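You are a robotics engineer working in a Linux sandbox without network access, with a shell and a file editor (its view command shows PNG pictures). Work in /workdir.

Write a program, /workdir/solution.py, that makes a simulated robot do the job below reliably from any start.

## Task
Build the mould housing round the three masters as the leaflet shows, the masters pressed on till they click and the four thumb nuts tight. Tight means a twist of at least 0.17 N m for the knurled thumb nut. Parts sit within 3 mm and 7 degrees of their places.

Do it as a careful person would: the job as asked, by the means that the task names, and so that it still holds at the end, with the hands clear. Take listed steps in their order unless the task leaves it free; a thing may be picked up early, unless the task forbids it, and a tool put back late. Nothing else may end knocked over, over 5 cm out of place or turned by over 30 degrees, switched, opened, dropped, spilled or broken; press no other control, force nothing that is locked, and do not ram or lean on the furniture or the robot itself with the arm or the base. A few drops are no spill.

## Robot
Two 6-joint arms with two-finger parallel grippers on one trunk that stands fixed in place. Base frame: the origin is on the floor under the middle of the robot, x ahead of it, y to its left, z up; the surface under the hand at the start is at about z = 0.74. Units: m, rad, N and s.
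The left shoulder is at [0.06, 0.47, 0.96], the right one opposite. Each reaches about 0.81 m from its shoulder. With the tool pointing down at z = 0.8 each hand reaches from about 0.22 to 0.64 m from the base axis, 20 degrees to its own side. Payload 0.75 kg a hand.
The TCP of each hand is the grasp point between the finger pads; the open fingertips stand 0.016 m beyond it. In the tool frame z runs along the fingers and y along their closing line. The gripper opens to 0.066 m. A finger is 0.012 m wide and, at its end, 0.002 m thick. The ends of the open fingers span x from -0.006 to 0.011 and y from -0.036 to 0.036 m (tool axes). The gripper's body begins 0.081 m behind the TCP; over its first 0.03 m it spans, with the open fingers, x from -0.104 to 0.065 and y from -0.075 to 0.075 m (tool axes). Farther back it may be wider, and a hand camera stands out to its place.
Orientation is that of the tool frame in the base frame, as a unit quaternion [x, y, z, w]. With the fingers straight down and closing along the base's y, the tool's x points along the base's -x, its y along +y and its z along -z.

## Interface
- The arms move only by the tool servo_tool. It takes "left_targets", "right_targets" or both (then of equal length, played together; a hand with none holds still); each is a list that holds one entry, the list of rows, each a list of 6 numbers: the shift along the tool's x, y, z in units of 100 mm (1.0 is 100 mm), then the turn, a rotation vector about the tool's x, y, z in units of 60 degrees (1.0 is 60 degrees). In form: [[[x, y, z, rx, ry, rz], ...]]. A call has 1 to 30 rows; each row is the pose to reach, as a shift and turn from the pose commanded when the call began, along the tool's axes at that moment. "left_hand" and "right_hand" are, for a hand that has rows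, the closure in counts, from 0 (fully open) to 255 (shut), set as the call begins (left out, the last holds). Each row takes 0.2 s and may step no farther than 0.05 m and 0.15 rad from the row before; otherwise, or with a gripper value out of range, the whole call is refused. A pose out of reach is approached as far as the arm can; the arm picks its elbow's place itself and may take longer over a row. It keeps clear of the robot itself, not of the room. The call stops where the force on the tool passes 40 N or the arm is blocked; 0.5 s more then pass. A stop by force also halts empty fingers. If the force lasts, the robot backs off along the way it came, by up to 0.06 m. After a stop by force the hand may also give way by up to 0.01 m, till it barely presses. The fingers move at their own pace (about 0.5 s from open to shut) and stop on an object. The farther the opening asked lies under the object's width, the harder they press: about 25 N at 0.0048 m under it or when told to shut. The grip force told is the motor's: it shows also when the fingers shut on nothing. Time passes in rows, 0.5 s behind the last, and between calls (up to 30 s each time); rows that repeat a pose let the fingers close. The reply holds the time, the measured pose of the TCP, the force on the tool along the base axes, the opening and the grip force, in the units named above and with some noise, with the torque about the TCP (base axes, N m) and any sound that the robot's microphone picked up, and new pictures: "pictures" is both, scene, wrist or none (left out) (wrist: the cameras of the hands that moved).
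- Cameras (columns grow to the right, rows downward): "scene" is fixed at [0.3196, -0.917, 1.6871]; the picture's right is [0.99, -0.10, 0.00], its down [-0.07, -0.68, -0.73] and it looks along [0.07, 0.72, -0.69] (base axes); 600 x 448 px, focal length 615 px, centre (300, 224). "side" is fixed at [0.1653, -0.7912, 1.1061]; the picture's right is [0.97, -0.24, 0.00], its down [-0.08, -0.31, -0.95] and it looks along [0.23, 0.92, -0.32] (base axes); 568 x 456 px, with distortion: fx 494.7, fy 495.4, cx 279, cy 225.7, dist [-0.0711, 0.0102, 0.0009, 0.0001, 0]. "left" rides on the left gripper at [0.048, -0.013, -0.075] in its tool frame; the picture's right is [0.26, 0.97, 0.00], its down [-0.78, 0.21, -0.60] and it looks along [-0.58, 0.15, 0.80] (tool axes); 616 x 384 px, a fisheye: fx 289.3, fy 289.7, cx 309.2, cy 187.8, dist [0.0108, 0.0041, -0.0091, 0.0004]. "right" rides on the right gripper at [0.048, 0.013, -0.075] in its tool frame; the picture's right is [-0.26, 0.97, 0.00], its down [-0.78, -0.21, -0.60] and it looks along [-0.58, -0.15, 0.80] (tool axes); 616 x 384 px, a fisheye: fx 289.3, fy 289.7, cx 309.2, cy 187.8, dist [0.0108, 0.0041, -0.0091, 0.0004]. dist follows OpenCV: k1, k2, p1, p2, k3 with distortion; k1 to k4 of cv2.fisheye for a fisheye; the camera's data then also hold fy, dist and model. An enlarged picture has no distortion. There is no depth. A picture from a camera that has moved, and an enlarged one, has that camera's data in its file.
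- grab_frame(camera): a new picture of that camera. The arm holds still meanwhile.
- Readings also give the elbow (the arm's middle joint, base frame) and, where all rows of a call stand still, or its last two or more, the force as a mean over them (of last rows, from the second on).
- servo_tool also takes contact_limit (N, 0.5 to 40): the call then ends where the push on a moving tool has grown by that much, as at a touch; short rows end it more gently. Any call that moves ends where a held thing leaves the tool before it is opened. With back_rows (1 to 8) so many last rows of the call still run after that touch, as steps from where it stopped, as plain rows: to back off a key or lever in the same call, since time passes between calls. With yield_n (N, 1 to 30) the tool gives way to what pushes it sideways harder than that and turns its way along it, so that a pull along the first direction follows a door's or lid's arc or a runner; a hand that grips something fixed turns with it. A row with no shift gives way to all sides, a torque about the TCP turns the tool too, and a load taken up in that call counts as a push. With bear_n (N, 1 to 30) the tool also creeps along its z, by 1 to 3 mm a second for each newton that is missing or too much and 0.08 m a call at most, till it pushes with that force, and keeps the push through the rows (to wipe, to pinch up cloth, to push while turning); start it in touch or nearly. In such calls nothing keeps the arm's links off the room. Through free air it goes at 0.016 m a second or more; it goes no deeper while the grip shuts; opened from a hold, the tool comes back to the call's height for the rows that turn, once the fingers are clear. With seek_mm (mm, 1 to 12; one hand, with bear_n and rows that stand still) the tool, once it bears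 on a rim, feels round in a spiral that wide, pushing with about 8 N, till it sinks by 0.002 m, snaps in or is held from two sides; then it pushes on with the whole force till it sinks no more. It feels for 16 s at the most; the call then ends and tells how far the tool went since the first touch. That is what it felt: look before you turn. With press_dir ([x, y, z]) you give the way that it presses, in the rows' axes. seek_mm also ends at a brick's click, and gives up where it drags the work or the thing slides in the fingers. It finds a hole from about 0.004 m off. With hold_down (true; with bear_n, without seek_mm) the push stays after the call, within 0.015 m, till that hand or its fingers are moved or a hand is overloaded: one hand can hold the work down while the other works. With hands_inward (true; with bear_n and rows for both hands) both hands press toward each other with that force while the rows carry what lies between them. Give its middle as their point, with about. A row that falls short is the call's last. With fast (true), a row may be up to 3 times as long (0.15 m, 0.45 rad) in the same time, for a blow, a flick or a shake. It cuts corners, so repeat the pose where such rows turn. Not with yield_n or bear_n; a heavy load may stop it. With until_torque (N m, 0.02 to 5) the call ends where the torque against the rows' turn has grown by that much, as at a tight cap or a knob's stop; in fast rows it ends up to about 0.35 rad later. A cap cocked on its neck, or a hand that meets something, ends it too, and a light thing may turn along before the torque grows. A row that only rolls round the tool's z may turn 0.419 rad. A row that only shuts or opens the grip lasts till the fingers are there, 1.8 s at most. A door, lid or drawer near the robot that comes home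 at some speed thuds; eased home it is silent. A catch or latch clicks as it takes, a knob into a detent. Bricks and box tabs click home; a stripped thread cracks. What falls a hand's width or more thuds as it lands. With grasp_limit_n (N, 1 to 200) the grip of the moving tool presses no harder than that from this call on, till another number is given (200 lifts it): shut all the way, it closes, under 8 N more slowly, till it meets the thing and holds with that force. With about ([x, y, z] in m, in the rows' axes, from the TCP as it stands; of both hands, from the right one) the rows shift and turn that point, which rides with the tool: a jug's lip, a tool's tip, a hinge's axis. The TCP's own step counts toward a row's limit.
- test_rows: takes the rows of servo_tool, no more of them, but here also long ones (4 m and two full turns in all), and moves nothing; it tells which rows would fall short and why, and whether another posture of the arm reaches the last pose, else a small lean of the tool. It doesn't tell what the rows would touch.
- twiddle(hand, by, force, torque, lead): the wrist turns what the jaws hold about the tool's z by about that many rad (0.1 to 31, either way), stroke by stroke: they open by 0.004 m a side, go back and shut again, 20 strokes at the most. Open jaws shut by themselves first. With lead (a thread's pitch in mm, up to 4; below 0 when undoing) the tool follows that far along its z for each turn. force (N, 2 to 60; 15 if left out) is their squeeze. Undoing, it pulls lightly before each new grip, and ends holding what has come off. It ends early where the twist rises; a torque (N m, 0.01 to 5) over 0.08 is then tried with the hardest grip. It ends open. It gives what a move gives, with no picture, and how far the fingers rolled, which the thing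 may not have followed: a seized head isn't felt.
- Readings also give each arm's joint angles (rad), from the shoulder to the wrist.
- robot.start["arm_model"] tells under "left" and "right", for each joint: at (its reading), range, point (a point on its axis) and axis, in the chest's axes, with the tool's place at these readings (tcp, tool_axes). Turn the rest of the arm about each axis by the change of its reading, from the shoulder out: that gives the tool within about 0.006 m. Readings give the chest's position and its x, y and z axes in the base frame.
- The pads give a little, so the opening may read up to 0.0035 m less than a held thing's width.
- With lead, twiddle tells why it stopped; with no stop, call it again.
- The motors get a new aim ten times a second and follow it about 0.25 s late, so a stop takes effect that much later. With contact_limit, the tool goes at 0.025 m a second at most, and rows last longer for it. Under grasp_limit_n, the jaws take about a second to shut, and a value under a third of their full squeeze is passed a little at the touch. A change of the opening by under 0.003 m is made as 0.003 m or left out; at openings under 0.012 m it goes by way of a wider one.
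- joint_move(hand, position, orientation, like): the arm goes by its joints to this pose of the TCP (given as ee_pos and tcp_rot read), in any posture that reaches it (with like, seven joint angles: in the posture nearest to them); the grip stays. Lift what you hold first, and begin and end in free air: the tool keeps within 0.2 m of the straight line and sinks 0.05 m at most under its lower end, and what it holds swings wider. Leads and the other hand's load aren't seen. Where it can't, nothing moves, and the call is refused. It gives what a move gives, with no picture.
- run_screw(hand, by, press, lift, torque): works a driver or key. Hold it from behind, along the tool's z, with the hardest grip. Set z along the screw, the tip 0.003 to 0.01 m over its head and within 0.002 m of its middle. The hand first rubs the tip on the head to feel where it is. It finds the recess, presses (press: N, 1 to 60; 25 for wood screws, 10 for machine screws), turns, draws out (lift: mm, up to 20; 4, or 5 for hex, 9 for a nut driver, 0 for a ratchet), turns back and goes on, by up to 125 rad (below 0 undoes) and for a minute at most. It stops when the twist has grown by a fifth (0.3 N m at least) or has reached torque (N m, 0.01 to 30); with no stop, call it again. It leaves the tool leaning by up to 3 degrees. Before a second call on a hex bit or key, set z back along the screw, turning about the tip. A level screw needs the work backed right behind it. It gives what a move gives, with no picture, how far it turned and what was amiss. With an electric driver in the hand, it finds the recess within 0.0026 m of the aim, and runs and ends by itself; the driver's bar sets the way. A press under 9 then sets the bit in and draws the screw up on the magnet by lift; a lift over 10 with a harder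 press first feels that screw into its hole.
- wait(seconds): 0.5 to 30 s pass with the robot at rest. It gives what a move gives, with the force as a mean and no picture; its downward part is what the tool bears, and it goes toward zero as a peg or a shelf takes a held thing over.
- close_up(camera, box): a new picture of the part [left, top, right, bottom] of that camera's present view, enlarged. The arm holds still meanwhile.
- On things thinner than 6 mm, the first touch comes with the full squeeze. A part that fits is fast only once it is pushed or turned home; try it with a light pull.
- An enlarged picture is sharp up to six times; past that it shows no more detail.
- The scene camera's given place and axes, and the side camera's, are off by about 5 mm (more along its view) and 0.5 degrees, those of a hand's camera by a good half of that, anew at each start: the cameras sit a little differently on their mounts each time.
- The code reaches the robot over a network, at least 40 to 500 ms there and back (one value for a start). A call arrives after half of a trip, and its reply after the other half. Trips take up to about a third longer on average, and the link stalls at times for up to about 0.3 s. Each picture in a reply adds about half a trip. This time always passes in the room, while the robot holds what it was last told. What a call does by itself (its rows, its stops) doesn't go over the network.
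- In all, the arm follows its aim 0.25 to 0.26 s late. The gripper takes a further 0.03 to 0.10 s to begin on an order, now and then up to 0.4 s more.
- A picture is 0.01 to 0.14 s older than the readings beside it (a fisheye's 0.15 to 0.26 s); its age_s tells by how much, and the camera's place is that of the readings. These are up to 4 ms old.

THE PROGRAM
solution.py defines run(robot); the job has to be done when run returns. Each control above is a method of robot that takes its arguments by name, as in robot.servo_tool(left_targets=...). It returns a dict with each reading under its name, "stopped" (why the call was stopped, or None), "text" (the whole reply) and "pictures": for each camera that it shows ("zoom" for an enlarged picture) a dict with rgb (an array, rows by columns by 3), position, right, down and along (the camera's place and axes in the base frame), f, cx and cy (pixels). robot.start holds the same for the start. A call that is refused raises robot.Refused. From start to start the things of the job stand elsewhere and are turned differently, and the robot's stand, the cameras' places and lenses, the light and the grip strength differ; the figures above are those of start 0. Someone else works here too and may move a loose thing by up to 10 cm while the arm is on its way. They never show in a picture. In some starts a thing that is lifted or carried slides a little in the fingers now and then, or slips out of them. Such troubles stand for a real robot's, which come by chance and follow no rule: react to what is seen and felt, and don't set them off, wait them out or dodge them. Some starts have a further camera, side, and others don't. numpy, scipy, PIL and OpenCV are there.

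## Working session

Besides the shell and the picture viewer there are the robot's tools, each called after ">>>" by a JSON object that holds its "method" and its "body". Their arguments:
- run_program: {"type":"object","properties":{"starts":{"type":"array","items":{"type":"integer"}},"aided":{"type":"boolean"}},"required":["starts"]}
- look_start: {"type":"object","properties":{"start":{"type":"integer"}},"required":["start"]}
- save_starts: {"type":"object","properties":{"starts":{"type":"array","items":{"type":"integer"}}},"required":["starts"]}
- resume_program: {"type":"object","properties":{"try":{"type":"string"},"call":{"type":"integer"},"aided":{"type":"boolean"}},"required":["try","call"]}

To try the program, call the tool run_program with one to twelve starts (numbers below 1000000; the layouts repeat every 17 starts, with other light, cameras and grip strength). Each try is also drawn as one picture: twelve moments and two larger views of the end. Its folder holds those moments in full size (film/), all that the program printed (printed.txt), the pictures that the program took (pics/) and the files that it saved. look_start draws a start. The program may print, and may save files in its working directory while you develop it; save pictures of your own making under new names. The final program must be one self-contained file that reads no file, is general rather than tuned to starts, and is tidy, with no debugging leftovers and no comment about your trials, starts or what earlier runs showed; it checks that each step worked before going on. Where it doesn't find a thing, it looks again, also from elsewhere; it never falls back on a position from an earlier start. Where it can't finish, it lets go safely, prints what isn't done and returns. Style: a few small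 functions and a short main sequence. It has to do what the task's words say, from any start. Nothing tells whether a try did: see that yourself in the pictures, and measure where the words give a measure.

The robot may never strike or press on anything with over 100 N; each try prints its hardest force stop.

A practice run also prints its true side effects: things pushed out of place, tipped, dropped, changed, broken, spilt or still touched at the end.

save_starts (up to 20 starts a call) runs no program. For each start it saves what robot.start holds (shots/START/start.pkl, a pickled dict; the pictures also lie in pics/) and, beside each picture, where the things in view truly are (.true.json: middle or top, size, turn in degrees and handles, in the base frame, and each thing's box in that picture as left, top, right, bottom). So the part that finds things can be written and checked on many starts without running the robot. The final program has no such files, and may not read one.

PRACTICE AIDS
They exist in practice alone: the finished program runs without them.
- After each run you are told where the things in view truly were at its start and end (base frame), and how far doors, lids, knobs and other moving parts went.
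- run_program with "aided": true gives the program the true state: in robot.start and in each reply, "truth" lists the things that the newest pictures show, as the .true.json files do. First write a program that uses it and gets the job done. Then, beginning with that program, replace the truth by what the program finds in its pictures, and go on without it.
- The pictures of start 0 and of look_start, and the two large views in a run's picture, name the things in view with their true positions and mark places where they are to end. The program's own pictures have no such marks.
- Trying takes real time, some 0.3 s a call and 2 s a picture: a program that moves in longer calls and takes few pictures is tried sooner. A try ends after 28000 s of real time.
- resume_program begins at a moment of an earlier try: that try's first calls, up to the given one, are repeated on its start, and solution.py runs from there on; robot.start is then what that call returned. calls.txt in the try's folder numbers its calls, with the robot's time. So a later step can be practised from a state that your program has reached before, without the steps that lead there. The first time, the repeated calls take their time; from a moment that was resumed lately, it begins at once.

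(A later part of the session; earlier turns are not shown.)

>>> {"method": "run_program", "body": {"starts": [34,35,36,37,38,40,41,42,43,44,45,50]}}

```text
start 34: the program ran to its end; ended at 1790 s after 1440 calls; force stops 0; side effects: none; picture: runs/030_start34/film.png
truly, at the start (base frame, m): slotted corner post middle [0.373, 0.266, 0.775], turned -26.0 degrees; slotted corner post middle [0.422, 0.323, 0.775], turned -89.0 degrees; slotted corner post middle [0.337, 0.173, 0.775], turned -44.0 degrees; slotted corner post middle [0.256, 0.027, 0.752], turned 28.0 degrees; long acrylic wall middle [0.55, -0.185, 0.773], turned -90.0 degrees; long acrylic wall middle [0.495, -0.185, 0.773], turned -90.0 degrees; short acrylic wall middle [0.44, -0.185, 0.773], turned -90.0 degrees; short acrylic wall middle [0.385, -0.185, 0.773], turned -90.0 degrees; black clamp frame middle [0.51, 0.27, 0.766], turned -90.0 degrees; orange egg master middle [0.339, -0.024, 0.762], turned -140.0 degrees; purple crystal master middle [0.363, 0.125, 0.762], turned -96.0 degrees; red cone master middle [0.375, 0.028, 0.759], turned -31.0 degrees; knurled thumb nut middle [0.441, -0.086, 0.757], turned -24.0 degrees; knurled thumb nut middle [0.38, -0.097, 0.757], turned 117.0 degrees; knurled thumb nut middle [0.487, -0.296, 0.757], turned 159.0 degrees; knurled thumb nut middle [0.364, -0.339, 0.746], turned -122.0 degrees
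truly, at the end (base frame, m): slotted corner post middle [0.512, 0.115, 0.784], turned -89.0 degrees; slotted corner post middle [0.425, -0.037, 0.784], turned 91.0 degrees; slotted corner post middle [0.515, -0.035, 0.784], turned -88.0 degrees; slotted corner post middle [0.423, 0.114, 0.784], turned -89.0 degrees; long acrylic wall middle [0.423, 0.037, 0.785], turned -89.0 degrees; long acrylic wall middle [0.514, 0.04, 0.785], turned -89.0 degrees; short acrylic wall middle [0.469, -0.037, 0.785], turned -178.0 degrees; short acrylic wall middle [0.468, 0.114, 0.785], turned -179.0 degrees; black clamp frame middle [0.47, 0.04, 0.811], turned -89.0 degrees; orange egg master middle [0.468, 0.079, 0.78], turned -80.0 degrees; purple crystal master middle [0.468, 0.039, 0.781], turned -90.0 degrees; red cone master middle [0.469, -0.001, 0.781], turned 76.0 degrees; knurled thumb nut middle [0.315, -0.144, 0.757], turned 101.0 degrees; knurled thumb nut middle [0.512, 0.115, 0.82], turned -43.0 degrees; knurled thumb nut middle [0.425, -0.037, 0.825], turned -138.0 degrees; knurled thumb nut middle [0.515, -0.035, 0.82], turned -34.0 degrees
Mishap: the nut is not seen on its stud
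Mishap: the base plate is not where it was
Mishap: the base plate is not where it was
Mishap: the base plate is not where it was
Mishap: the base plate is not where it was
GAVE UP at 14
calls 1440 time 1790 cpu 86

start 35: the program ran to its end; ended at 1865 s after 1328 calls; force stops 0; side effects: none; picture: runs/030_start35/film.png
truly, at the start (base frame, m): slotted corner post middle [0.357, 0.334, 0.775], turned -176.0 degrees; slotted corner post middle [0.384, 0.172, 0.775], turned 95.0 degrees; slotted corner post middle [0.287, 0.195, 0.775], turned -82.0 degrees; slotted corner post middle [0.325, 0.279, 0.775], turned 40.0 degrees; long acrylic wall middle [0.55, -0.185, 0.773], turned -90.0 degrees; long acrylic wall middle [0.495, -0.185, 0.773], turned -90.0 degrees; short acrylic wall middle [0.44, -0.185, 0.773], turned -90.0 degrees; short acrylic wall middle [0.385, -0.185, 0.773], turned -90.0 degrees; black clamp frame middle [0.51, 0.27, 0.766], turned -90.0 degrees; orange egg master middle [0.37, 0.024, 0.763], turned 86.0 degrees; purple crystal master middle [0.375, 0.07, 0.762], turned 11.0 degrees; red cone master middle [0.335, 0.08, 0.769], turned -90.0 degrees; knurled thumb nut middle [0.408, -0.102, 0.757], turned 157.0 degrees; knurled thumb nut middle [0.314, -0.087, 0.757], turned 47.0 degrees; knurled thumb nut middle [0.293, -0.291, 0.757], turned -63.0 degrees; knurled thumb nut middle [0.392, -0.314, 0.746], turned 167.0 degrees
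truly, at the end (base frame, m): slotted corner post middle [0.514, -0.038, 0.784], turned -178.0 degrees; slotted corner post middle [0.423, 0.112, 0.784], turned 90.0 degrees; slotted corner post middle [0.423, -0.037, 0.784], turned 0.0 degrees; slotted corner post middle [0.513, 0.113, 0.784], turned -90.0 degrees; long acrylic wall middle [0.423, 0.037, 0.785], turned -90.0 degrees; long acrylic wall middle [0.514, 0.038, 0.785], turned -90.0 degrees; short acrylic wall middle [0.469, 0.113, 0.785], turned -180.0 degrees; short acrylic wall middle [0.469, -0.038, 0.785], turned 180.0 degrees; black clamp frame middle [0.468, 0.038, 0.811], turned -90.0 degrees; orange egg master middle [0.468, 0.077, 0.78], turned 27.0 degrees; purple crystal master middle [0.468, 0.037, 0.781], turned 150.0 degrees; red cone master middle [0.468, -0.003, 0.781], turned -44.0 degrees; knurled thumb nut middle [0.408, -0.102, 0.757], turned 156.0 degrees; knurled thumb nut middle [0.512, 0.112, 0.82], turned 136.0 degrees; knurled thumb nut middle [0.513, -0.038, 0.82], turned 10.0 degrees; knurled thumb nut middle [0.448, -0.109, 0.757], turned 19.0 degrees
Mishap: the nut is not seen in its place
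Mishap: the base plate is not where it was
Mishap: the base plate is not where it was
Mishap: the base plate is not where it was
Mishap: the base plate is not where it was
GAVE UP at 14
calls 1328 time 1865 cpu 61

start 36: the program ran to its end; ended at 2069 s after 1552 calls; force stops 0; side effects: none; picture: runs/030_start36/film.png
truly, at the start (base frame, m): slotted corner post middle [0.349, 0.282, 0.775], turned -162.0 degrees; slotted corner post middle [0.433, 0.38, 0.775], turned 40.0 degrees; slotted corner post middle [0.353, 0.373, 0.775], turned 99.0 degrees; slotted corner post middle [0.473, 0.277, 0.775], turned -123.0 degrees; long acrylic wall middle [0.6, -0.085, 0.773], turned -90.0 degrees; long acrylic wall middle [0.545, -0.085, 0.773], turned -90.0 degrees; short acrylic wall middle [0.49, -0.085, 0.773], turned -90.0 degrees; short acrylic wall middle [0.435, -0.085, 0.773], turned -90.0 degrees; black clamp frame middle [0.56, 0.37, 0.766], turned -90.0 degrees; orange egg master middle [0.406, 0.103, 0.762], turned -168.0 degrees; purple crystal master middle [0.385, 0.24, 0.769], turned -90.0 degrees; red cone master middle [0.412, 0.154, 0.759], turned 145.0 degrees; knurled thumb nut middle [0.634, 0.153, 0.757], turned 147.0 degrees; knurled thumb nut middle [0.327, -0.051, 0.751], turned -61.0 degrees; knurled thumb nut middle [0.457, -0.188, 0.757], turned -139.0 degrees; knurled thumb nut middle [0.571, -0.184, 0.757], turned -155.0 degrees
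truly, at the end (base frame, m): slotted corner post middle [0.557, 0.216, 0.784], turned 93.0 degrees; slotted corner post middle [0.471, 0.062, 0.784], turned -179.0 degrees; slotted corner post middle [0.562, 0.065, 0.784], turned 2.0 degrees; slotted corner post middle [0.466, 0.213, 0.784], turned 90.0 degrees; long acrylic wall middle [0.468, 0.136, 0.785], turned -88.0 degrees; long acrylic wall middle [0.559, 0.14, 0.785], turned 92.0 degrees; short acrylic wall middle [0.517, 0.063, 0.785], turned -178.0 degrees; short acrylic wall middle [0.512, 0.213, 0.785], turned 2.0 degrees; black clamp frame middle [0.512, 0.14, 0.811], turned -88.0 degrees; orange egg master middle [0.513, 0.179, 0.78], turned -157.0 degrees; purple crystal master middle [0.514, 0.139, 0.781], turned 151.0 degrees; red cone master middle [0.515, 0.099, 0.781], turned 101.0 degrees; knurled thumb nut middle [0.583, 0.025, 0.757], turned 90.0 degrees; knurled thumb nut middle [0.561, 0.065, 0.82], turned -24.0 degrees; knurled thumb nut middle [0.556, 0.215, 0.82], turned -164.0 degrees; knurled thumb nut middle [0.471, 0.062, 0.825], turned -131.0 degrees
Mishap: the nut is not seen in its place
Mishap: the nut is not seen in its place
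Mishap: the base plate is not where it was
Mishap: the base plate is not where it was
Mishap: the base plate is not where it was
Mishap: the base plate is not where it was
GAVE UP at 14
calls 1552 time 2069 cpu 81

start 37: the program ran to its end; ended at 2498 s after 1448 calls; force stops 0; side effects: none; picture: runs/030_start37/film.png
truly, at the start (base frame, m): slotted corner post middle [0.535, 0.431, 0.752], turned -7.0 degrees; slotted corner post middle [0.403, 0.249, 0.775], turned -35.0 degrees; slotted corner post middle [0.438, 0.421, 0.752], turned -166.0 degrees; slotted corner post middle [0.301, -0.02, 0.752], turned -173.0 degrees; long acrylic wall middle [0.6, -0.185, 0.773], turned -90.0 degrees; long acrylic wall middle [0.545, -0.185, 0.773], turned -90.0 degrees; short acrylic wall middle [0.49, -0.185, 0.773], turned -90.0 degrees; short acrylic wall middle [0.435, -0.185, 0.773], turned -90.0 degrees; black clamp frame middle [0.56, 0.27, 0.766], turned -90.0 degrees; orange egg master middle [0.385, 0.02, 0.768], turned -90.0 degrees; purple crystal master middle [0.403, 0.095, 0.762], turned -105.0 degrees; red cone master middle [0.426, -0.035, 0.759], turned -97.0 degrees; knurled thumb nut middle [0.623, -0.083, 0.757], turned -76.0 degrees; knurled thumb nut middle [0.347, -0.17, 0.757], turned -142.0 degrees; knurled thumb nut middle [0.394, -0.289, 0.757], turned -1.0 degrees; knurled thumb nut middle [0.459, -0.281, 0.757], turned 32.0 degrees
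truly, at the end (base frame, m): slotted corner post middle [0.473, -0.036, 0.784], turned 90.0 degrees; slotted corner post middle [0.563, -0.037, 0.784], turned 0.0 degrees; slotted corner post middle [0.565, 0.113, 0.784], turned -91.0 degrees; slotted corner post middle [0.476, 0.114, 0.784], turned 89.0 degrees; long acrylic wall middle [0.474, 0.04, 0.785], turned -91.0 degrees; long acrylic wall middle [0.564, 0.038, 0.785], turned 89.0 degrees; short acrylic wall middle [0.519, -0.037, 0.785], turned 178.0 degrees; short acrylic wall middle [0.521, 0.113, 0.785], turned 179.0 degrees; black clamp frame middle [0.519, 0.038, 0.811], turned -91.0 degrees; orange egg master middle [0.52, 0.079, 0.78], turned -78.0 degrees; purple crystal master middle [0.519, 0.039, 0.781], turned 149.0 degrees; red cone master middle [0.519, -0.001, 0.781], turned -177.0 degrees; knurled thumb nut middle [0.623, -0.083, 0.757], turned -76.0 degrees; knurled thumb nut middle [0.565, 0.113, 0.82], turned 179.0 degrees; knurled thumb nut middle [0.563, -0.037, 0.82], turned 72.0 degrees; knurled thumb nut middle [0.453, -0.07, 0.757], turned 126.0 degrees
Mishap: the cone does not click
Mishap: the nut is not seen on its stud
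Mishap: the nut is not seen in its place
Mishap: the base plate is not where it was
Mishap: the base plate is not where it was
Mishap: the base plate is not where it was
GAVE UP at 14
calls 1448 time 2498 cpu 102

start 38: the program ran to its end; ended at 2680 s after 1580 calls; force stops 0; side effects: none; picture: runs/030_start38/film.png
truly, at the start (base frame, m): slotted corner post middle [0.402, 0.297, 0.775], turned 162.0 degrees; slotted corner post middle [0.401, 0.466, 0.752], turned -58.0 degrees; slotted corner post middle [0.628, 0.333, 0.752], turned -20.0 degrees; slotted corner post middle [0.58, 0.033, 0.775], turned -32.0 degrees; long acrylic wall middle [0.55, -0.135, 0.773], turned -90.0 degrees; long acrylic wall middle [0.495, -0.135, 0.773], turned -90.0 degrees; short acrylic wall middle [0.44, -0.135, 0.773], turned -90.0 degrees; short acrylic wall middle [0.385, -0.135, 0.773], turned -90.0 degrees; black clamp frame middle [0.51, 0.32, 0.766], turned -90.0 degrees; orange egg master middle [0.331, 0.038, 0.762], turned 150.0 degrees; purple crystal master middle [0.335, 0.19, 0.769], turned -90.0 degrees; red cone master middle [0.348, 0.091, 0.759], turned 101.0 degrees; knurled thumb nut middle [0.287, -0.204, 0.757], turned 175.0 degrees; knurled thumb nut middle [0.303, -0.075, 0.757], turned -11.0 degrees; knurled thumb nut middle [0.358, -0.301, 0.746], turned -40.0 degrees; knurled thumb nut middle [0.493, -0.261, 0.752], turned -180.0 degrees
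truly, at the end (base frame, m): slotted corner post middle [0.514, 0.014, 0.784], turned -88.0 degrees; slotted corner post middle [0.424, 0.011, 0.784], turned -89.0 degrees; slotted corner post middle [0.421, 0.162, 0.784], turned -179.0 degrees; slotted corner post middle [0.511, 0.164, 0.784], turned -89.0 degrees; long acrylic wall middle [0.423, 0.086, 0.785], turned -89.0 degrees; long acrylic wall middle [0.512, 0.088, 0.785], turned 91.0 degrees; short acrylic wall middle [0.469, 0.012, 0.785], turned -178.0 degrees; short acrylic wall middle [0.466, 0.163, 0.785], turned 1.0 degrees; black clamp frame middle [0.467, 0.088, 0.811], turned -89.0 degrees; orange egg master middle [0.467, 0.128, 0.78], turned 73.0 degrees; purple crystal master middle [0.468, 0.088, 0.781], turned -148.0 degrees; red cone master middle [0.469, 0.048, 0.781], turned 110.0 degrees; knurled thumb nut middle [0.511, 0.164, 0.82], turned -158.0 degrees; knurled thumb nut middle [0.514, 0.014, 0.82], turned -90.0 degrees; knurled thumb nut middle [0.424, 0.012, 0.825], turned 70.0 degrees; knurled thumb nut middle [0.375, -0.129, 0.757], turned 174.0 degrees
Mishap: the nut is not seen on its stud
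Mishap: the right arm was stopped on its way
Mishap: the right arm was stopped on its way
Mishap: the nut is not where it was
Mishap: the nut is not where it was
GAVE UP at 14
calls 1580 time 2680 cpu 172

start 40: the program ran to its end; ended at 1830 s after 1570 calls; force stops 0; side effects: mh nut1 is still touched; picture: runs/030_start40/film.png
truly, at the start (base frame, m): slotted corner post middle [0.303, 0.218, 0.775], turned 106.0 degrees; slotted corner post middle [0.306, 0.123, 0.775], turned 128.0 degrees; slotted corner post middle [0.63, 0.208, 0.752], turned 84.0 degrees; slotted corner post middle [0.291, 0.358, 0.775], turned 57.0 degrees; long acrylic wall middle [0.55, -0.185, 0.773], turned -90.0 degrees; long acrylic wall middle [0.495, -0.185, 0.773], turned -90.0 degrees; short acrylic wall middle [0.44, -0.185, 0.773], turned -90.0 degrees; short acrylic wall middle [0.385, -0.185, 0.773], turned -90.0 degrees; black clamp frame middle [0.51, 0.27, 0.766], turned -90.0 degrees; orange egg master middle [0.335, 0.02, 0.768], turned -90.0 degrees; purple crystal master middle [0.367, -0.053, 0.762], turned 56.0 degrees; red cone master middle [0.335, 0.08, 0.769], turned -90.0 degrees; knurled thumb nut middle [0.408, 0.222, 0.757], turned 136.0 degrees; knurled thumb nut middle [0.315, -0.188, 0.757], turned -8.0 degrees; knurled thumb nut middle [0.329, -0.344, 0.746], turned -24.0 degrees; knurled thumb nut middle [0.402, -0.276, 0.757], turned -37.0 degrees
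truly, at the end (base frame, m): slotted corner post middle [0.408, -0.058, 0.784], turned -96.0 degrees; slotted corner post middle [0.498, -0.068, 0.784], turned 85.0 degrees; slotted corner post middle [0.423, 0.091, 0.784], turned -98.0 degrees; slotted corner post middle [0.512, 0.083, 0.784], turned -95.0 degrees; long acrylic wall middle [0.415, 0.016, 0.785], turned -96.0 degrees; long acrylic wall middle [0.504, 0.007, 0.785], turned -96.0 degrees; short acrylic wall middle [0.468, 0.087, 0.785], turned 176.0 degrees; short acrylic wall middle [0.453, -0.063, 0.785], turned 174.0 degrees; black clamp frame middle [0.461, 0.012, 0.811], turned -96.0 degrees; orange egg master middle [0.464, 0.052, 0.78], turned 84.0 degrees; purple crystal master middle [0.461, 0.012, 0.781], turned -157.0 degrees; red cone master middle [0.457, -0.028, 0.781], turned 125.0 degrees; knurled thumb nut middle [0.408, 0.223, 0.757], turned 136.0 degrees; knurled thumb nut middle [0.514, -0.044, 0.868], turned -101.0 degrees; knurled thumb nut middle [0.498, -0.067, 0.822], turned -9.0 degrees; knurled thumb nut middle [0.402, -0.275, 0.757], turned -37.0 degrees
Mishap: the egg is not seen in its place
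Mishap: the right arm was stopped on its way
Mishap: the nut is not seen on its stud
Mishap: the nut is not seen on its stud
Mishap: the base plate is not where it was
Mishap: the base plate is not where it was
Mishap: the base plate is not where it was
GAVE UP at 12
calls 1570 time 1830 cpu 89

start 41: the program ran to its end; ended at 1574 s after 1212 calls; force stops 0; side effects: none; picture: runs/030_start41/film.png
truly, at the start (base frame, m): slotted corner post middle [0.35, 0.307, 0.775], turned -128.0 degrees; slotted corner post middle [0.425, 0.189, 0.775], turned -69.0 degrees; slotted corner post middle [0.408, 0.375, 0.775], turned 46.0 degrees; slotted corner post middle [0.288, 0.277, 0.775], turned 122.0 degrees; long acrylic wall middle [0.55, -0.185, 0.773], turned -90.0 degrees; long acrylic wall middle [0.495, -0.185, 0.773], turned -90.0 degrees; short acrylic wall middle [0.44, -0.185, 0.773], turned -90.0 degrees; short acrylic wall middle [0.385, -0.185, 0.773], turned -90.0 degrees; black clamp frame middle [0.51, 0.27, 0.766], turned -90.0 degrees; orange egg master middle [0.366, -0.047, 0.762], turned 96.0 degrees; purple crystal master middle [0.335, 0.14, 0.769], turned -90.0 degrees; red cone master middle [0.332, 0.064, 0.759], turned 34.0 degrees; knurled thumb nut middle [0.346, -0.135, 0.757], turned -144.0 degrees; knurled thumb nut middle [0.309, 0.199, 0.757], turned -159.0 degrees; knurled thumb nut middle [0.426, -0.258, 0.757], turned -173.0 degrees; knurled thumb nut middle [0.497, -0.311, 0.749], turned -92.0 degrees
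truly, at the end (base frame, m): slotted corner post middle [0.421, -0.037, 0.784], turned -2.0 degrees; slotted corner post middle [0.426, 0.114, 0.784], turned 178.0 degrees; slotted corner post middle [0.511, -0.04, 0.784], turned -92.0 degrees; slotted corner post middle [0.516, 0.111, 0.784], turned -3.0 degrees; long acrylic wall middle [0.424, 0.038, 0.785], turned -92.0 degrees; long acrylic wall middle [0.513, 0.035, 0.785], turned -92.0 degrees; short acrylic wall middle [0.466, -0.038, 0.785], turned 178.0 degrees; short acrylic wall middle [0.472, 0.112, 0.785], turned 178.0 degrees; black clamp frame middle [0.468, 0.038, 0.811], turned -92.0 degrees; orange egg master middle [0.469, 0.077, 0.78], turned 114.0 degrees; purple crystal master middle [0.468, 0.037, 0.781], turned -33.0 degrees; red cone master middle [0.466, -0.003, 0.781], turned 44.0 degrees; knurled thumb nut middle [0.325, 0.236, 0.757], turned 169.0 degrees; knurled thumb nut middle [0.613, 0.12, 0.746], turned 56.0 degrees; knurled thumb nut middle [0.51, -0.04, 0.82], turned -120.0 degrees; knurled thumb nut middle [0.497, -0.311, 0.749], turned -92.0 degrees
Mishap: the nut is not seen in its place
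Mishap: no clear way for the left arm
Mishap: the base plate is not where it was
Mishap: the base plate is not where it was
Mishap: the base plate is not where it was
GAVE UP at 13
calls 1212 time 1574 cpu 67

start 42: the program ran to its end; ended at 2606 s after 1643 calls; force stops 0; side effects: none; picture: runs/030_start42/film.png
truly, at the start (base frame, m): slotted corner post middle [0.637, 0.194, 0.752], turned -94.0 degrees; slotted corner post middle [0.294, 0.094, 0.775], turned -17.0 degrees; slotted corner post middle [0.311, 0.04, 0.775], turned 80.0 degrees; slotted corner post middle [0.336, 0.364, 0.775], turned 101.0 degrees; long acrylic wall middle [0.55, -0.185, 0.773], turned -90.0 degrees; long acrylic wall middle [0.495, -0.185, 0.773], turned -90.0 degrees; short acrylic wall middle [0.44, -0.185, 0.773], turned -90.0 degrees; short acrylic wall middle [0.385, -0.185, 0.773], turned -90.0 degrees; black clamp frame middle [0.51, 0.27, 0.766], turned -90.0 degrees; orange egg master middle [0.366, 0.006, 0.762], turned 113.0 degrees; purple crystal master middle [0.354, 0.125, 0.762], turned 62.0 degrees; red cone master middle [0.362, 0.074, 0.759], turned 85.0 degrees; knurled thumb nut middle [0.598, 0.12, 0.752], turned 98.0 degrees; knurled thumb nut middle [0.385, -0.096, 0.757], turned -150.0 degrees; knurled thumb nut middle [0.461, -0.31, 0.749], turned 8.0 degrees; knurled thumb nut middle [0.344, -0.342, 0.746], turned -92.0 degrees
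truly, at the end (base frame, m): slotted corner post middle [0.413, 0.109, 0.784], turned 95.0 degrees; slotted corner post middle [0.426, -0.041, 0.784], turned 5.0 degrees; slotted corner post middle [0.516, -0.033, 0.784], turned 5.0 degrees; slotted corner post middle [0.502, 0.118, 0.784], turned -85.0 degrees; long acrylic wall middle [0.419, 0.034, 0.785], turned -85.0 degrees; long acrylic wall middle [0.509, 0.044, 0.785], turned -85.0 degrees; short acrylic wall middle [0.471, -0.036, 0.785], turned -175.0 degrees; short acrylic wall middle [0.458, 0.113, 0.785], turned -174.0 degrees; black clamp frame middle [0.465, 0.039, 0.811], turned -85.0 degrees; orange egg master middle [0.46, 0.078, 0.78], turned -19.0 degrees; purple crystal master middle [0.464, 0.039, 0.781], turned 95.0 degrees; red cone master middle [0.467, -0.001, 0.781], turned 36.0 degrees; knurled thumb nut middle [0.599, 0.116, 0.752], turned 95.0 degrees; knurled thumb nut middle [0.502, 0.118, 0.82], turned 84.0 degrees; knurled thumb nut middle [0.324, -0.254, 0.757], turned 93.0 degrees; knurled thumb nut middle [0.515, -0.032, 0.82], turned 36.0 degrees
Mishap: the fingers cannot get round the cone
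Mishap: the fingers cannot get round the nut
Mishap: no clear way for the right arm
Mishap: no clear way for the right arm
Mishap: the right arm was stopped on its way
Mishap: the base plate is not where it was
Mishap: the base plate is not where it was
GAVE UP at 14
calls 1643 time 2606 cpu 96

start 43: the program ran to its end; ended at 1784 s after 1347 calls; force stops 0; side effects: mh base is still touched; mh nut0 is still touched; picture: runs/030_start43/film.png
truly, at the start (base frame, m): slotted corner post middle [0.407, 0.29, 0.775], turned -119.0 degrees; slotted corner post middle [0.321, -0.052, 0.775], turned -5.0 degrees; slotted corner post middle [0.345, 0.418, 0.752], turned 17.0 degrees; slotted corner post middle [0.442, 0.396, 0.764], turned -91.0 degrees; long acrylic wall middle [0.55, -0.185, 0.773], turned -90.0 degrees; long acrylic wall middle [0.495, -0.185, 0.773], turned -90.0 degrees; short acrylic wall middle [0.44, -0.185, 0.773], turned -90.0 degrees; short acrylic wall middle [0.385, -0.185, 0.773], turned -90.0 degrees; black clamp frame middle [0.51, 0.27, 0.766], turned -90.0 degrees; orange egg master middle [0.372, -0.053, 0.762], turned -58.0 degrees; purple crystal master middle [0.373, 0.11, 0.762], turned 171.0 degrees; red cone master middle [0.34, 0.063, 0.759], turned 161.0 degrees; knurled thumb nut middle [0.317, 0.197, 0.757], turned -25.0 degrees; knurled thumb nut middle [0.272, -0.134, 0.746], turned 119.0 degrees; knurled thumb nut middle [0.446, -0.31, 0.749], turned -3.0 degrees; knurled thumb nut middle [0.356, -0.345, 0.746], turned 52.0 degrees
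truly, at the end (base frame, m): slotted corner post middle [0.512, 0.12, 0.784], turned 2.0 degrees; slotted corner post middle [0.516, -0.03, 0.784], turned 92.0 degrees; slotted corner post middle [0.422, 0.117, 0.784], turned -88.0 degrees; slotted corner post middle [0.426, -0.034, 0.784], turned 92.0 degrees; long acrylic wall middle [0.425, 0.042, 0.785], turned -88.0 degrees; long acrylic wall middle [0.514, 0.045, 0.785], turned -88.0 degrees; short acrylic wall middle [0.471, -0.032, 0.785], turned -178.0 degrees; short acrylic wall middle [0.468, 0.118, 0.785], turned -178.0 degrees; black clamp frame middle [0.47, 0.042, 0.811], turned -88.0 degrees; orange egg master middle [0.467, 0.083, 0.78], turned 123.0 degrees; purple crystal master middle [0.469, 0.043, 0.781], turned 92.0 degrees; red cone master middle [0.47, 0.003, 0.781], turned -124.0 degrees; knurled thumb nut middle [0.503, 0.116, 0.823], turned -96.0 degrees; knurled thumb nut middle [0.272, -0.134, 0.746], turned 119.0 degrees; knurled thumb nut middle [0.446, -0.311, 0.749], turned -4.0 degrees; knurled thumb nut middle [0.516, -0.03, 0.82], turned -149.0 degrees
Mishap: the left arm was stopped on its way
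Mishap: the nut is not seen in its place
Mishap: the nut is not seen in its place
Mishap: no clear way for the left arm
Mishap: the left arm was stopped
Mishap: no clear way for the left arm
GAVE UP at 13
calls 1347 time 1784 cpu 98

start 44: the program ran to its end; ended at 1078 s after 819 calls; force stops 0; side effects: none; picture: runs/030_start44/film.png
truly, at the start (base frame, m): slotted corner post middle [0.429, 0.287, 0.775], turned 68.0 degrees; slotted corner post middle [0.365, 0.237, 0.764], turned 160.0 degrees; slotted corner post middle [0.429, 0.422, 0.775], turned 147.0 degrees; slotted corner post middle [0.463, 0.471, 0.752], turned -153.0 degrees; long acrylic wall middle [0.65, -0.135, 0.773], turned -90.0 degrees; long acrylic wall middle [0.595, -0.135, 0.773], turned -90.0 degrees; short acrylic wall middle [0.54, -0.135, 0.773], turned -90.0 degrees; short acrylic wall middle [0.485, -0.135, 0.773], turned -90.0 degrees; black clamp frame middle [0.61, 0.32, 0.766], turned -90.0 degrees; orange egg master middle [0.441, 0.027, 0.763], turned -76.0 degrees; purple crystal master middle [0.438, 0.085, 0.762], turned -78.0 degrees; red cone master middle [0.435, 0.13, 0.769], turned -90.0 degrees; knurled thumb nut middle [0.393, 0.001, 0.757], turned -31.0 degrees; knurled thumb nut middle [0.45, -0.098, 0.757], turned 81.0 degrees; knurled thumb nut middle [0.509, -0.295, 0.746], turned 7.0 degrees; knurled thumb nut middle [0.451, -0.222, 0.757], turned 158.0 degrees
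truly, at the end (base frame, m): slotted corner post middle [0.525, 0.015, 0.784], turned 180.0 degrees; slotted corner post middle [0.614, 0.015, 0.784], turned 90.0 degrees; slotted corner post middle [0.615, 0.166, 0.784], turned 90.0 degrees; slotted corner post middle [0.525, 0.165, 0.784], turned -90.0 degrees; long acrylic wall middle [0.65, -0.135, 0.773], turned -90.0 degrees; long acrylic wall middle [0.595, -0.135, 0.773], turned -90.0 degrees; short acrylic wall middle [0.54, -0.135, 0.773], turned -90.0 degrees; short acrylic wall middle [0.485, -0.135, 0.773], turned -90.0 degrees; black clamp frame middle [0.61, 0.32, 0.766], turned -90.0 degrees; orange egg master middle [0.57, 0.13, 0.78], turned -104.0 degrees; purple crystal master middle [0.57, 0.09, 0.781], turned -88.0 degrees; red cone master middle [0.57, 0.05, 0.781], turned -178.0 degrees; knurled thumb nut middle [0.393, 0.001, 0.757], turned -31.0 degrees; knurled thumb nut middle [0.445, 0.025, 0.757], turned 153.0 degrees; knurled thumb nut middle [0.509, -0.295, 0.746], turned 7.0 degrees; knurled thumb nut middle [0.451, -0.222, 0.757], turned 158.0 degrees
Mishap: the crystal is not where it was
Mishap: no way is found to take the long wall to its place
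Mishap: no way is found to take the long wall to its place
Mishap: no way is found to take the long wall to its place
Mishap: no way is found to take the long wall to its place
Mishap: no way is found to take the long wall to its place
GAVE UP at 7
calls 819 time 1078 cpu 76

start 45: the program ran to its end; ended at 1921 s after 1301 calls; force stops 0; side effects: none; picture: runs/030_start45/film.png
truly, at the start (base frame, m): slotted corner post middle [0.325, 0.248, 0.775], turned 75.0 degrees; slotted corner post middle [0.384, 0.332, 0.775], turned 51.0 degrees; slotted corner post middle [0.493, 0.41, 0.752], turned -100.0 degrees; slotted corner post middle [0.422, 0.433, 0.752], turned -171.0 degrees; long acrylic wall middle [0.55, -0.185, 0.773], turned -90.0 degrees; long acrylic wall middle [0.495, -0.185, 0.773], turned -90.0 degrees; short acrylic wall middle [0.44, -0.185, 0.773], turned -90.0 degrees; short acrylic wall middle [0.385, -0.185, 0.773], turned -90.0 degrees; black clamp frame middle [0.51, 0.27, 0.766], turned -90.0 degrees; orange egg master middle [0.349, 0.02, 0.762], turned 151.0 degrees; purple crystal master middle [0.335, 0.14, 0.769], turned -90.0 degrees; red cone master middle [0.355, 0.051, 0.759], turned -124.0 degrees; knurled thumb nut middle [0.391, 0.171, 0.757], turned 41.0 degrees; knurled thumb nut middle [0.601, -0.25, 0.746], turned -10.0 degrees; knurled thumb nut middle [0.303, -0.213, 0.757], turned 1.0 degrees; knurled thumb nut middle [0.397, -0.253, 0.757], turned -65.0 degrees
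truly, at the end (base frame, m): slotted corner post middle [0.512, 0.117, 0.784], turned 2.0 degrees; slotted corner post middle [0.425, -0.035, 0.784], turned 1.0 degrees; slotted corner post middle [0.515, -0.033, 0.784], turned -89.0 degrees; slotted corner post middle [0.422, 0.115, 0.784], turned -89.0 degrees; long acrylic wall middle [0.423, 0.04, 0.785], turned -89.0 degrees; long acrylic wall middle [0.514, 0.041, 0.785], turned -89.0 degrees; short acrylic wall middle [0.468, 0.115, 0.785], turned -179.0 degrees; short acrylic wall middle [0.47, -0.033, 0.785], turned -179.0 degrees; black clamp frame middle [0.469, 0.041, 0.811], turned -89.0 degrees; orange egg master middle [0.468, 0.08, 0.78], turned -48.0 degrees; purple crystal master middle [0.468, 0.04, 0.781], turned -30.0 degrees; red cone master middle [0.469, 0.0, 0.781], turned 23.0 degrees; knurled thumb nut middle [0.488, 0.208, 0.757], turned -82.0 degrees; knurled thumb nut middle [0.601, -0.25, 0.746], turned -10.0 degrees; knurled thumb nut middle [0.515, -0.034, 0.82], turned 45.0 degrees; knurled thumb nut middle [0.397, -0.253, 0.757], turned -65.0 degrees
Mishap: the base plate is not where it was
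Mishap: the nut is beside its stud
Mishap: the base plate is not where it was
Mishap: the base plate is not where it was
Mishap: the base plate is not where it was
Mishap: the base plate is not where it was
GAVE UP at 13
calls 1301 time 1921 cpu 70

start 50: the program ran to its end; ended at 758 s after 458 calls; force stops 0; side effects: none; picture: runs/030_start50/film.png
truly, at the start (base frame, m): slotted corner post middle [0.463, 0.266, 0.775], turned 27.0 degrees; slotted corner post middle [0.435, 0.482, 0.752], turned -99.0 degrees; slotted corner post middle [0.502, 0.424, 0.775], turned -18.0 degrees; slotted corner post middle [0.425, 0.325, 0.775], turned 106.0 degrees; long acrylic wall middle [0.65, -0.135, 0.773], turned -90.0 degrees; long acrylic wall middle [0.595, -0.135, 0.773], turned -90.0 degrees; short acrylic wall middle [0.54, -0.135, 0.773], turned -90.0 degrees; short acrylic wall middle [0.485, -0.135, 0.773], turned -90.0 degrees; black clamp frame middle [0.61, 0.32, 0.766], turned -90.0 degrees; orange egg master middle [0.435, 0.07, 0.768], turned -90.0 degrees; purple crystal master middle [0.435, 0.19, 0.769], turned -90.0 degrees; red cone master middle [0.478, -0.001, 0.759], turned -63.0 degrees; knurled thumb nut middle [0.666, 0.129, 0.757], turned -105.0 degrees; knurled thumb nut middle [0.396, 0.071, 0.757], turned -5.0 degrees; knurled thumb nut middle [0.462, -0.277, 0.746], turned 132.0 degrees; knurled thumb nut middle [0.602, -0.262, 0.752], turned -17.0 degrees
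truly, at the end (base frame, m): slotted corner post middle [0.463, 0.266, 0.775], turned 27.0 degrees; slotted corner post middle [0.435, 0.482, 0.752], turned -99.0 degrees; slotted corner post middle [0.502, 0.424, 0.775], turned -18.0 degrees; slotted corner post middle [0.425, 0.325, 0.775], turned 106.0 degrees; long acrylic wall middle [0.65, -0.135, 0.773], turned -90.0 degrees; long acrylic wall middle [0.595, -0.135, 0.773], turned -90.0 degrees; short acrylic wall middle [0.54, -0.135, 0.773], turned -90.0 degrees; short acrylic wall middle [0.485, -0.135, 0.773], turned -90.0 degrees; black clamp frame middle [0.61, 0.32, 0.766], turned -90.0 degrees; orange egg master middle [0.569, 0.131, 0.78], turned -67.0 degrees; purple crystal master middle [0.569, 0.091, 0.781], turned -151.0 degrees; red cone master middle [0.474, -0.003, 0.759], turned -114.0 degrees; knurled thumb nut middle [0.417, 0.395, 0.757], turned -156.0 degrees; knurled thumb nut middle [0.396, 0.071, 0.757], turned -5.0 degrees; knurled thumb nut middle [0.462, -0.277, 0.746], turned 132.0 degrees; knurled thumb nut middle [0.602, -0.262, 0.752], turned -17.0 degrees
Mishap: the crystal is not where it was
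Mishap: the cone is not where it was
Mishap: the cone is not where it was
Mishap: the cone is not where it was
Mishap: the cone is not where it was
Mishap: the cone is not where it was
GAVE UP at 2
calls 458 time 758 cpu 63
```

```bash
cd /workdir; stat -c '%y %n' runs/030_start*/log.txt
for s in 34 35 36 37 38 40 41 42 43 44 45 50; do echo "== $s"; grep -E "TROUBLE|TIGHT|STOP" runs/030_start$s/log.txt | cut -c1-210 | head -9; done
```

```text
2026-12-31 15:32:10.319382976 +0000 runs/030_start34/log.txt
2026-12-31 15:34:41.691444793 +0000 runs/030_start35/log.txt
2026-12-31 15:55:18.079507659 +0000 runs/030_start36/log.txt
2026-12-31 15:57:47.463066885 +0000 runs/030_start37/log.txt
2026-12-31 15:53:25.799492561 +0000 runs/030_start38/log.txt
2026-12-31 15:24:33.519971503 +0000 runs/030_start40/log.txt
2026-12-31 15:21:40.417631321 +0000 runs/030_start41/log.txt
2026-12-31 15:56:53.143018813 +0000 runs/030_start42/log.txt
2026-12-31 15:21:00.168840470 +0000 runs/030_start43/log.txt
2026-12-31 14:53:32.184249678 +0000 runs/030_start44/log.txt
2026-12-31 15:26:22.135442999 +0000 runs/030_start45/log.txt
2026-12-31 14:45:35.934655564 +0000 runs/030_start50/log.txt
== 34
[1042 1171]    TIGHT idle 0.120: 0 -1 -3 -6 -8 9 12 17 12 15 6 -3 1 34 24 33 turned 2164 right span 128 lean 25
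[1150 1326]    TIGHT idle 0.110: -2 1 0 0 -1 -3 1 4 17 10 10 12 18 18 22 18 28 turned 2293 left span 167 lean 0
[1209 1396] TROUBLE look:1854 < arrive:1858 < screw_down:1928 < fill:2046 < persist:2085 the nut is not seen on its stud
[1324 1606] TROUBLE track_plate:1604 < look_at_slot:1609 < insert:1731 < carry:2007 < seat:2022 < fill:2039 < persist:2085 the base plate is not where it was
[1380 1687] TROUBLE track_plate:1604 < take_stock:1464 < persist:2084 the base plate is not where it was
[1410 1738] TROUBLE track_plate:1604 < take_stock:1464 < persist:2084 the base plate is not where it was
[1440 1790] TROUBLE track_plate:1604 < take_stock:1464 < persist:2084 the base plate is not where it was
== 35
[970 1286]    TIGHT idle 0.120: 1 -1 0 -1 -4 3 12 14 12 12 23 15 7 -3 5 32 turned 2164 right span 128 lean 25
[1093 1483]    TIGHT idle 0.120: -2 3 -1 1 -3 -1 0 -1 1 1 3 10 8 15 11 14 14 16 18 24 15 23 23 23 29 turned 2462 left span 167 lean 0
[1149 1551] TROUBLE seat:2031 < fill:2039 < persist:2085 the nut is not seen in its place
[1234 1677] TROUBLE track_plate:1604 < look_at_slot:1609 < seat:2027 < fill:2039 < persist:2085 the base plate is not where it was
[1268 1746] TROUBLE track_plate:1604 < take_stock:1464 < persist:2084 the base plate is not where it was
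[1298 1805] TROUBLE track_plate:1604 < take_stock:1464 < persist:2084 the base plate is not where it was
[1328 1865] TROUBLE track_plate:1604 < take_stock:1464 < persist:2084 the base plate is not where it was
== 36
[933 1086] TROUBLE seat:2031 < fill:2039 < persist:2085 the nut is not seen in its place
[1203 1556]    TIGHT idle 0.130: -2 -3 -2 -1 -4 0 -4 1 -1 5 -6 0 -3 2 1 -3 -5 6 0 5 -6 1 8 17 6 10 6 10 9 20 18 15 16 20 12 9 7 -12 9 12 19 17 14 -2 -17 20 turned 2714 right span 52 lean 48
[1361 1777]    TIGHT idle 0.130: -1 -1 -2 -2 -4 -2 -4 3 11 11 18 17 12 24 18 17 9 -2 16 19 17 29 turned 2338 left span 167 lean 0
[1429 1846] TROUBLE seat:2031 < fill:2039 < persist:2085 the nut is not seen in its place
[1462 1907] TROUBLE track_plate:1604 < take_stock:1464 < persist:2084 the base plate is not where it was
[1492 1961] TROUBLE track_plate:1604 < take_stock:1464 < persist:2084 the base plate is not where it was
[1522 2015] TROUBLE track_plate:1604 < take_stock:1464 < persist:2084 the base plate is not where it was
[1552 2069] TROUBLE track_plate:1604 < take_stock:1464 < persist:2084 the base plate is not where it was
== 37
[340 556] TROUBLE fill:2044 < persist:2085 the cone does not click
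[1092 1785]    TIGHT idle 0.140: -6 0 4 -6 -4 0 6 14 21 29 turned 2204 right span 105 lean 35
[1206 2039]    TIGHT idle 0.120: -4 -5 -3 1 -5 -3 3 7 8 26 17 31 turned 2264 left span 135 lean 25
[1264 2122] TROUBLE look:1854 < arrive:1858 < screw_down:1928 < fill:2046 < persist:2085 the nut is not seen on its stud
[1354 2286] TROUBLE seat:2031 < fill:2039 < persist:2085 the nut is not seen in its place
[1388 2364] TROUBLE track_plate:1604 < take_stock:1464 < persist:2084 the base plate is not where it was
[1418 2431] TROUBLE track_plate:1604 < take_stock:1464 < persist:2084 the base plate is not where it was
[1448 2498] TROUBLE track_plate:1604 < take_stock:1464 < persist:2084 the base plate is not where it was
== 38
[1008 1575]    TIGHT idle 0.110: -6 0 1 -2 2 2 -6 -3 3 -5 10 8 14 8 -14 19 11 9 9 14 20 24 turned 2336 right span 102 lean 35
[1121 1781]    TIGHT idle 0.100: 0 3 3 1 1 1 1 5 16 16 16 18 21 21 28 turned 2275 left span 167 lean 0
[1181 1864] TROUBLE look:1854 < arrive:1858 < screw_down:1928 < fill:2046 < persist:2085 the nut is not seen on its stud
[1329 2172] TROUBLE travel:1054 < bring:1669 < insert:1730 < carry:2007 < seat:2022 < fill:2039 < persist:2085 the right arm was stopped on its way
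[1435 2375] TROUBLE travel:1054 < bring:1669 < insert:1730 < carry:2007 < seat:2022 < fill:2039 < persist:2085 the right arm was stopped on its way
[1531 2563] TROUBLE sight_lying:1589 < pick:1641 < carry:2003 < seat:2022 < fill:2039 < persist:2085 the nut is not where it was
[1580 2680] TROUBLE sight_lying:1589 < pick:1641 < carry:2003 < seat:2022 < fill:2039 < persist:2085 the nut is not where it was
== 40
[131 202] TROUBLE seat:2031 < fill:2039 < persist:2085 the egg is not seen in its place
[723 795] TROUBLE travel:1054 < bring:1669 < insert:1730 < carry:2007 < seat:2022 < fill:2039 < persist:2085 the right arm was stopped on its way
[1335 1435] TROUBLE look:1854 < regrip:1876 < turn:1888 < tighten:1904 < screw_down:1929 < fill:2046 < persist:2085 the nut is not seen on its stud
[1378 1518] TROUBLE look:1854 < arrive:1858 < screw_down:1928 < fill:2046 < persist:2085 the nut is not seen on its stud
[1439 1622] TROUBLE track_plate:1604 < look_at_slot:1609 < insert:1731 < carry:2007 < seat:2022 < fill:2039 < persist:2085 the base plate is not where it was
[1446 1628]    STOP servo_tool stopped in row 1 (right hand): the held thing left the tool; the commanded pose is now the measured one ['stopped in row 1 (right hand): the held thing left the tool; the commande
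[1499 1726] TROUBLE track_plate:1604 < look_at_slot:1609 < insert:1731 < carry:2007 < seat:2022 < fill:2039 < persist:2085 the base plate is not where it was
[1570 1830] TROUBLE track_plate:1604 < look_at_slot:1609 < insert:1731 < carry:2007 < seat:2022 < fill:2039 < persist:2085 the base plate is not where it was
== 41
[947 1181]    TIGHT idle 0.120: -5 -5 -1 -1 -1 8 12 20 20 19 27 turned 2192 right span 132 lean 25
[1001 1245] TROUBLE seat:2031 < fill:2039 < persist:2085 the nut is not seen in its place
[1098 1379] TROUBLE route:1048 < travel:1053 < bring:1669 < insert:1730 < carry:2007 < seat:2022 < fill:2039 < persist:2085 no clear way for the left arm
[1152 1463] TROUBLE track_plate:1604 < take_stock:1464 < persist:2084 the base plate is not where it was
[1182 1519] TROUBLE track_plate:1604 < take_stock:1464 < persist:2084 the base plate is not where it was
[1212 1574] TROUBLE track_plate:1604 < take_stock:1464 < persist:2084 the base plate is not where it was
== 42
[309 489] TROUBLE pick:1649 < carry:2003 < seat:2022 < fill:2039 < persist:2085 the fingers cannot get round the cone
[356 584] TROUBLE pick:1649 < move_aside:1968 < fetch_early:1982 < seat:2019 < fill:2039 < persist:2085 the fingers cannot get round the nut
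[1180 1826]    TIGHT idle 0.120: -6 -2 -2 -7 0 -2 -6 -4 1 9 25 26 turned 2233 right span 112 lean 25
[1305 2042]    TIGHT idle 0.100: 1 1 -1 1 -1 2 1 7 15 -4 5 18 16 20 19 17 22 22 28 turned 2311 left span 167 lean 0
[1421 2185] TROUBLE route:1048 < travel:1053 < bring:1669 < insert:1730 < carry:2007 < seat:2022 < fill:2039 < persist:2085 no clear way for the right arm
[1489 2310] TROUBLE route:1048 < travel:1053 < bring:1669 < insert:1730 < carry:2007 < seat:2022 < fill:2039 < persist:2085 no clear way for the right arm
[1558 2441] TROUBLE travel:1054 < bring:1669 < insert:1730 < carry:2007 < seat:2022 < fill:2039 < persist:2085 the right arm was stopped on its way
[1613 2541] TROUBLE track_plate:1604 < take_stock:1464 < persist:2084 the base plate is not where it was
[1643 2606] TROUBLE track_plate:1604 < take_stock:1464 < persist:2084 the base plate is not where it was
== 43
[539 659]    STOP servo_tool stopped in row 9 (left hand): the held thing left the tool; the commanded pose is now the measured one ['stopped in row 9 (left hand): the held thing left the tool; the commanded po
[539 659] TROUBLE travel:1054 < bring:1669 < insert:1730 < carry:2007 < seat:2022 < fill:2039 < persist:2085 the left arm was stopped on its way
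[1024 1298]    TIGHT idle 0.115: -4 -0 3 2 -1 -0 -1 8 20 5 18 15 15 17 24 turned 2214 right span 120 lean 25
[1084 1366] TROUBLE seat:2031 < fill:2039 < persist:2085 the nut is not seen in its place
[1159 1484] TROUBLE seat:2031 < fill:2039 < persist:2085 the nut is not seen in its place
[1216 1576] TROUBLE route:1048 < travel:1053 < bring:1669 < insert:1730 < carry:2007 < seat:2022 < fill:2039 < persist:2085 no clear way for the left arm
[1268 1664]    STOP servo_tool stopped in row 5 (left hand): the held thing left the tool; the commanded pose is now the measured one ['stopped in row 5 (left hand): the held thing left the tool; the commanded 
[1268 1664] TROUBLE swoop:1531 < pick:1653 < carry:2003 < seat:2022 < fill:2039 < persist:2085 the left arm was stopped
[1347 1784] TROUBLE route:1048 < travel:1053 < bring:1669 < insert:1730 < carry:2007 < seat:2022 < fill:2039 < persist:2085 no clear way for the left arm
== 44
[243 339] TROUBLE sight_lying:1589 < pick:1641 < carry:2003 < seat:2022 < fill:2039 < persist:2085 the crystal is not where it was
[660 797] TROUBLE carry:2012 < seat:2022 < fill:2039 < persist:2085 no way is found to take the long wall to its place
[694 867] TROUBLE carry:2012 < seat:2022 < fill:2039 < persist:2085 no way is found to take the long wall to its place
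[724 921] TROUBLE carry:2012 < seat:2022 < fill:2039 < persist:2085 no way is found to take the long wall to its place
[786 1019] TROUBLE carry:2012 < seat:2022 < fill:2039 < persist:2085 no way is found to take the long wall to its place
[819 1078] TROUBLE carry:2012 < seat:2022 < fill:2039 < persist:2085 no way is found to take the long wall to its place
== 45
[501 687] TROUBLE track_plate:1604 < look_at_slot:1609 < insert:1731 < carry:2007 < seat:2022 < fill:2039 < persist:2085 the base plate is not where it was
[1067 1512]    TIGHT idle 0.110: -3 -2 -2 -3 -5 -2 14 11 12 21 18 22 29 turned 2222 right span 125 lean 25
[1129 1597] TROUBLE arrive:1860 < screw_down:1928 < fill:2046 < persist:2085 the nut is beside its stud
[1208 1729] TROUBLE track_plate:1604 < look_at_slot:1609 < seat:2027 < fill:2039 < persist:2085 the base plate is not where it was
[1241 1797] TROUBLE track_plate:1604 < take_stock:1464 < persist:2084 the base plate is not where it was
[1271 1859] TROUBLE track_plate:1604 < take_stock:1464 < persist:2084 the base plate is not where it was
[1301 1921] TROUBLE track_plate:1604 < take_stock:1464 < persist:2084 the base plate is not where it was
== 50
[212 316] TROUBLE sight_lying:1589 < pick:1641 < carry:2003 < seat:2022 < fill:2039 < persist:2085 the crystal is not where it was
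[318 474] TROUBLE sight_lying:1589 < pick:1641 < carry:2003 < seat:2022 < fill:2039 < persist:2085 the cone is not where it was
[353 545] TROUBLE sight_lying:1589 < pick:1641 < carry:2003 < seat:2022 < fill:2039 < persist:2085 the cone is not where it was
[388 616] TROUBLE sight_lying:1589 < pick:1641 < carry:2003 < seat:2022 < fill:2039 < persist:2085 the cone is not where it was
[423 687] TROUBLE sight_lying:1589 < pick:1641 < carry:2003 < seat:2022 < fill:2039 < persist:2085 the cone is not where it was
[458 758] TROUBLE sight_lying:1589 < pick:1641 < carry:2003 < seat:2022 < fill:2039 < persist:2085 the cone is not where it was
```

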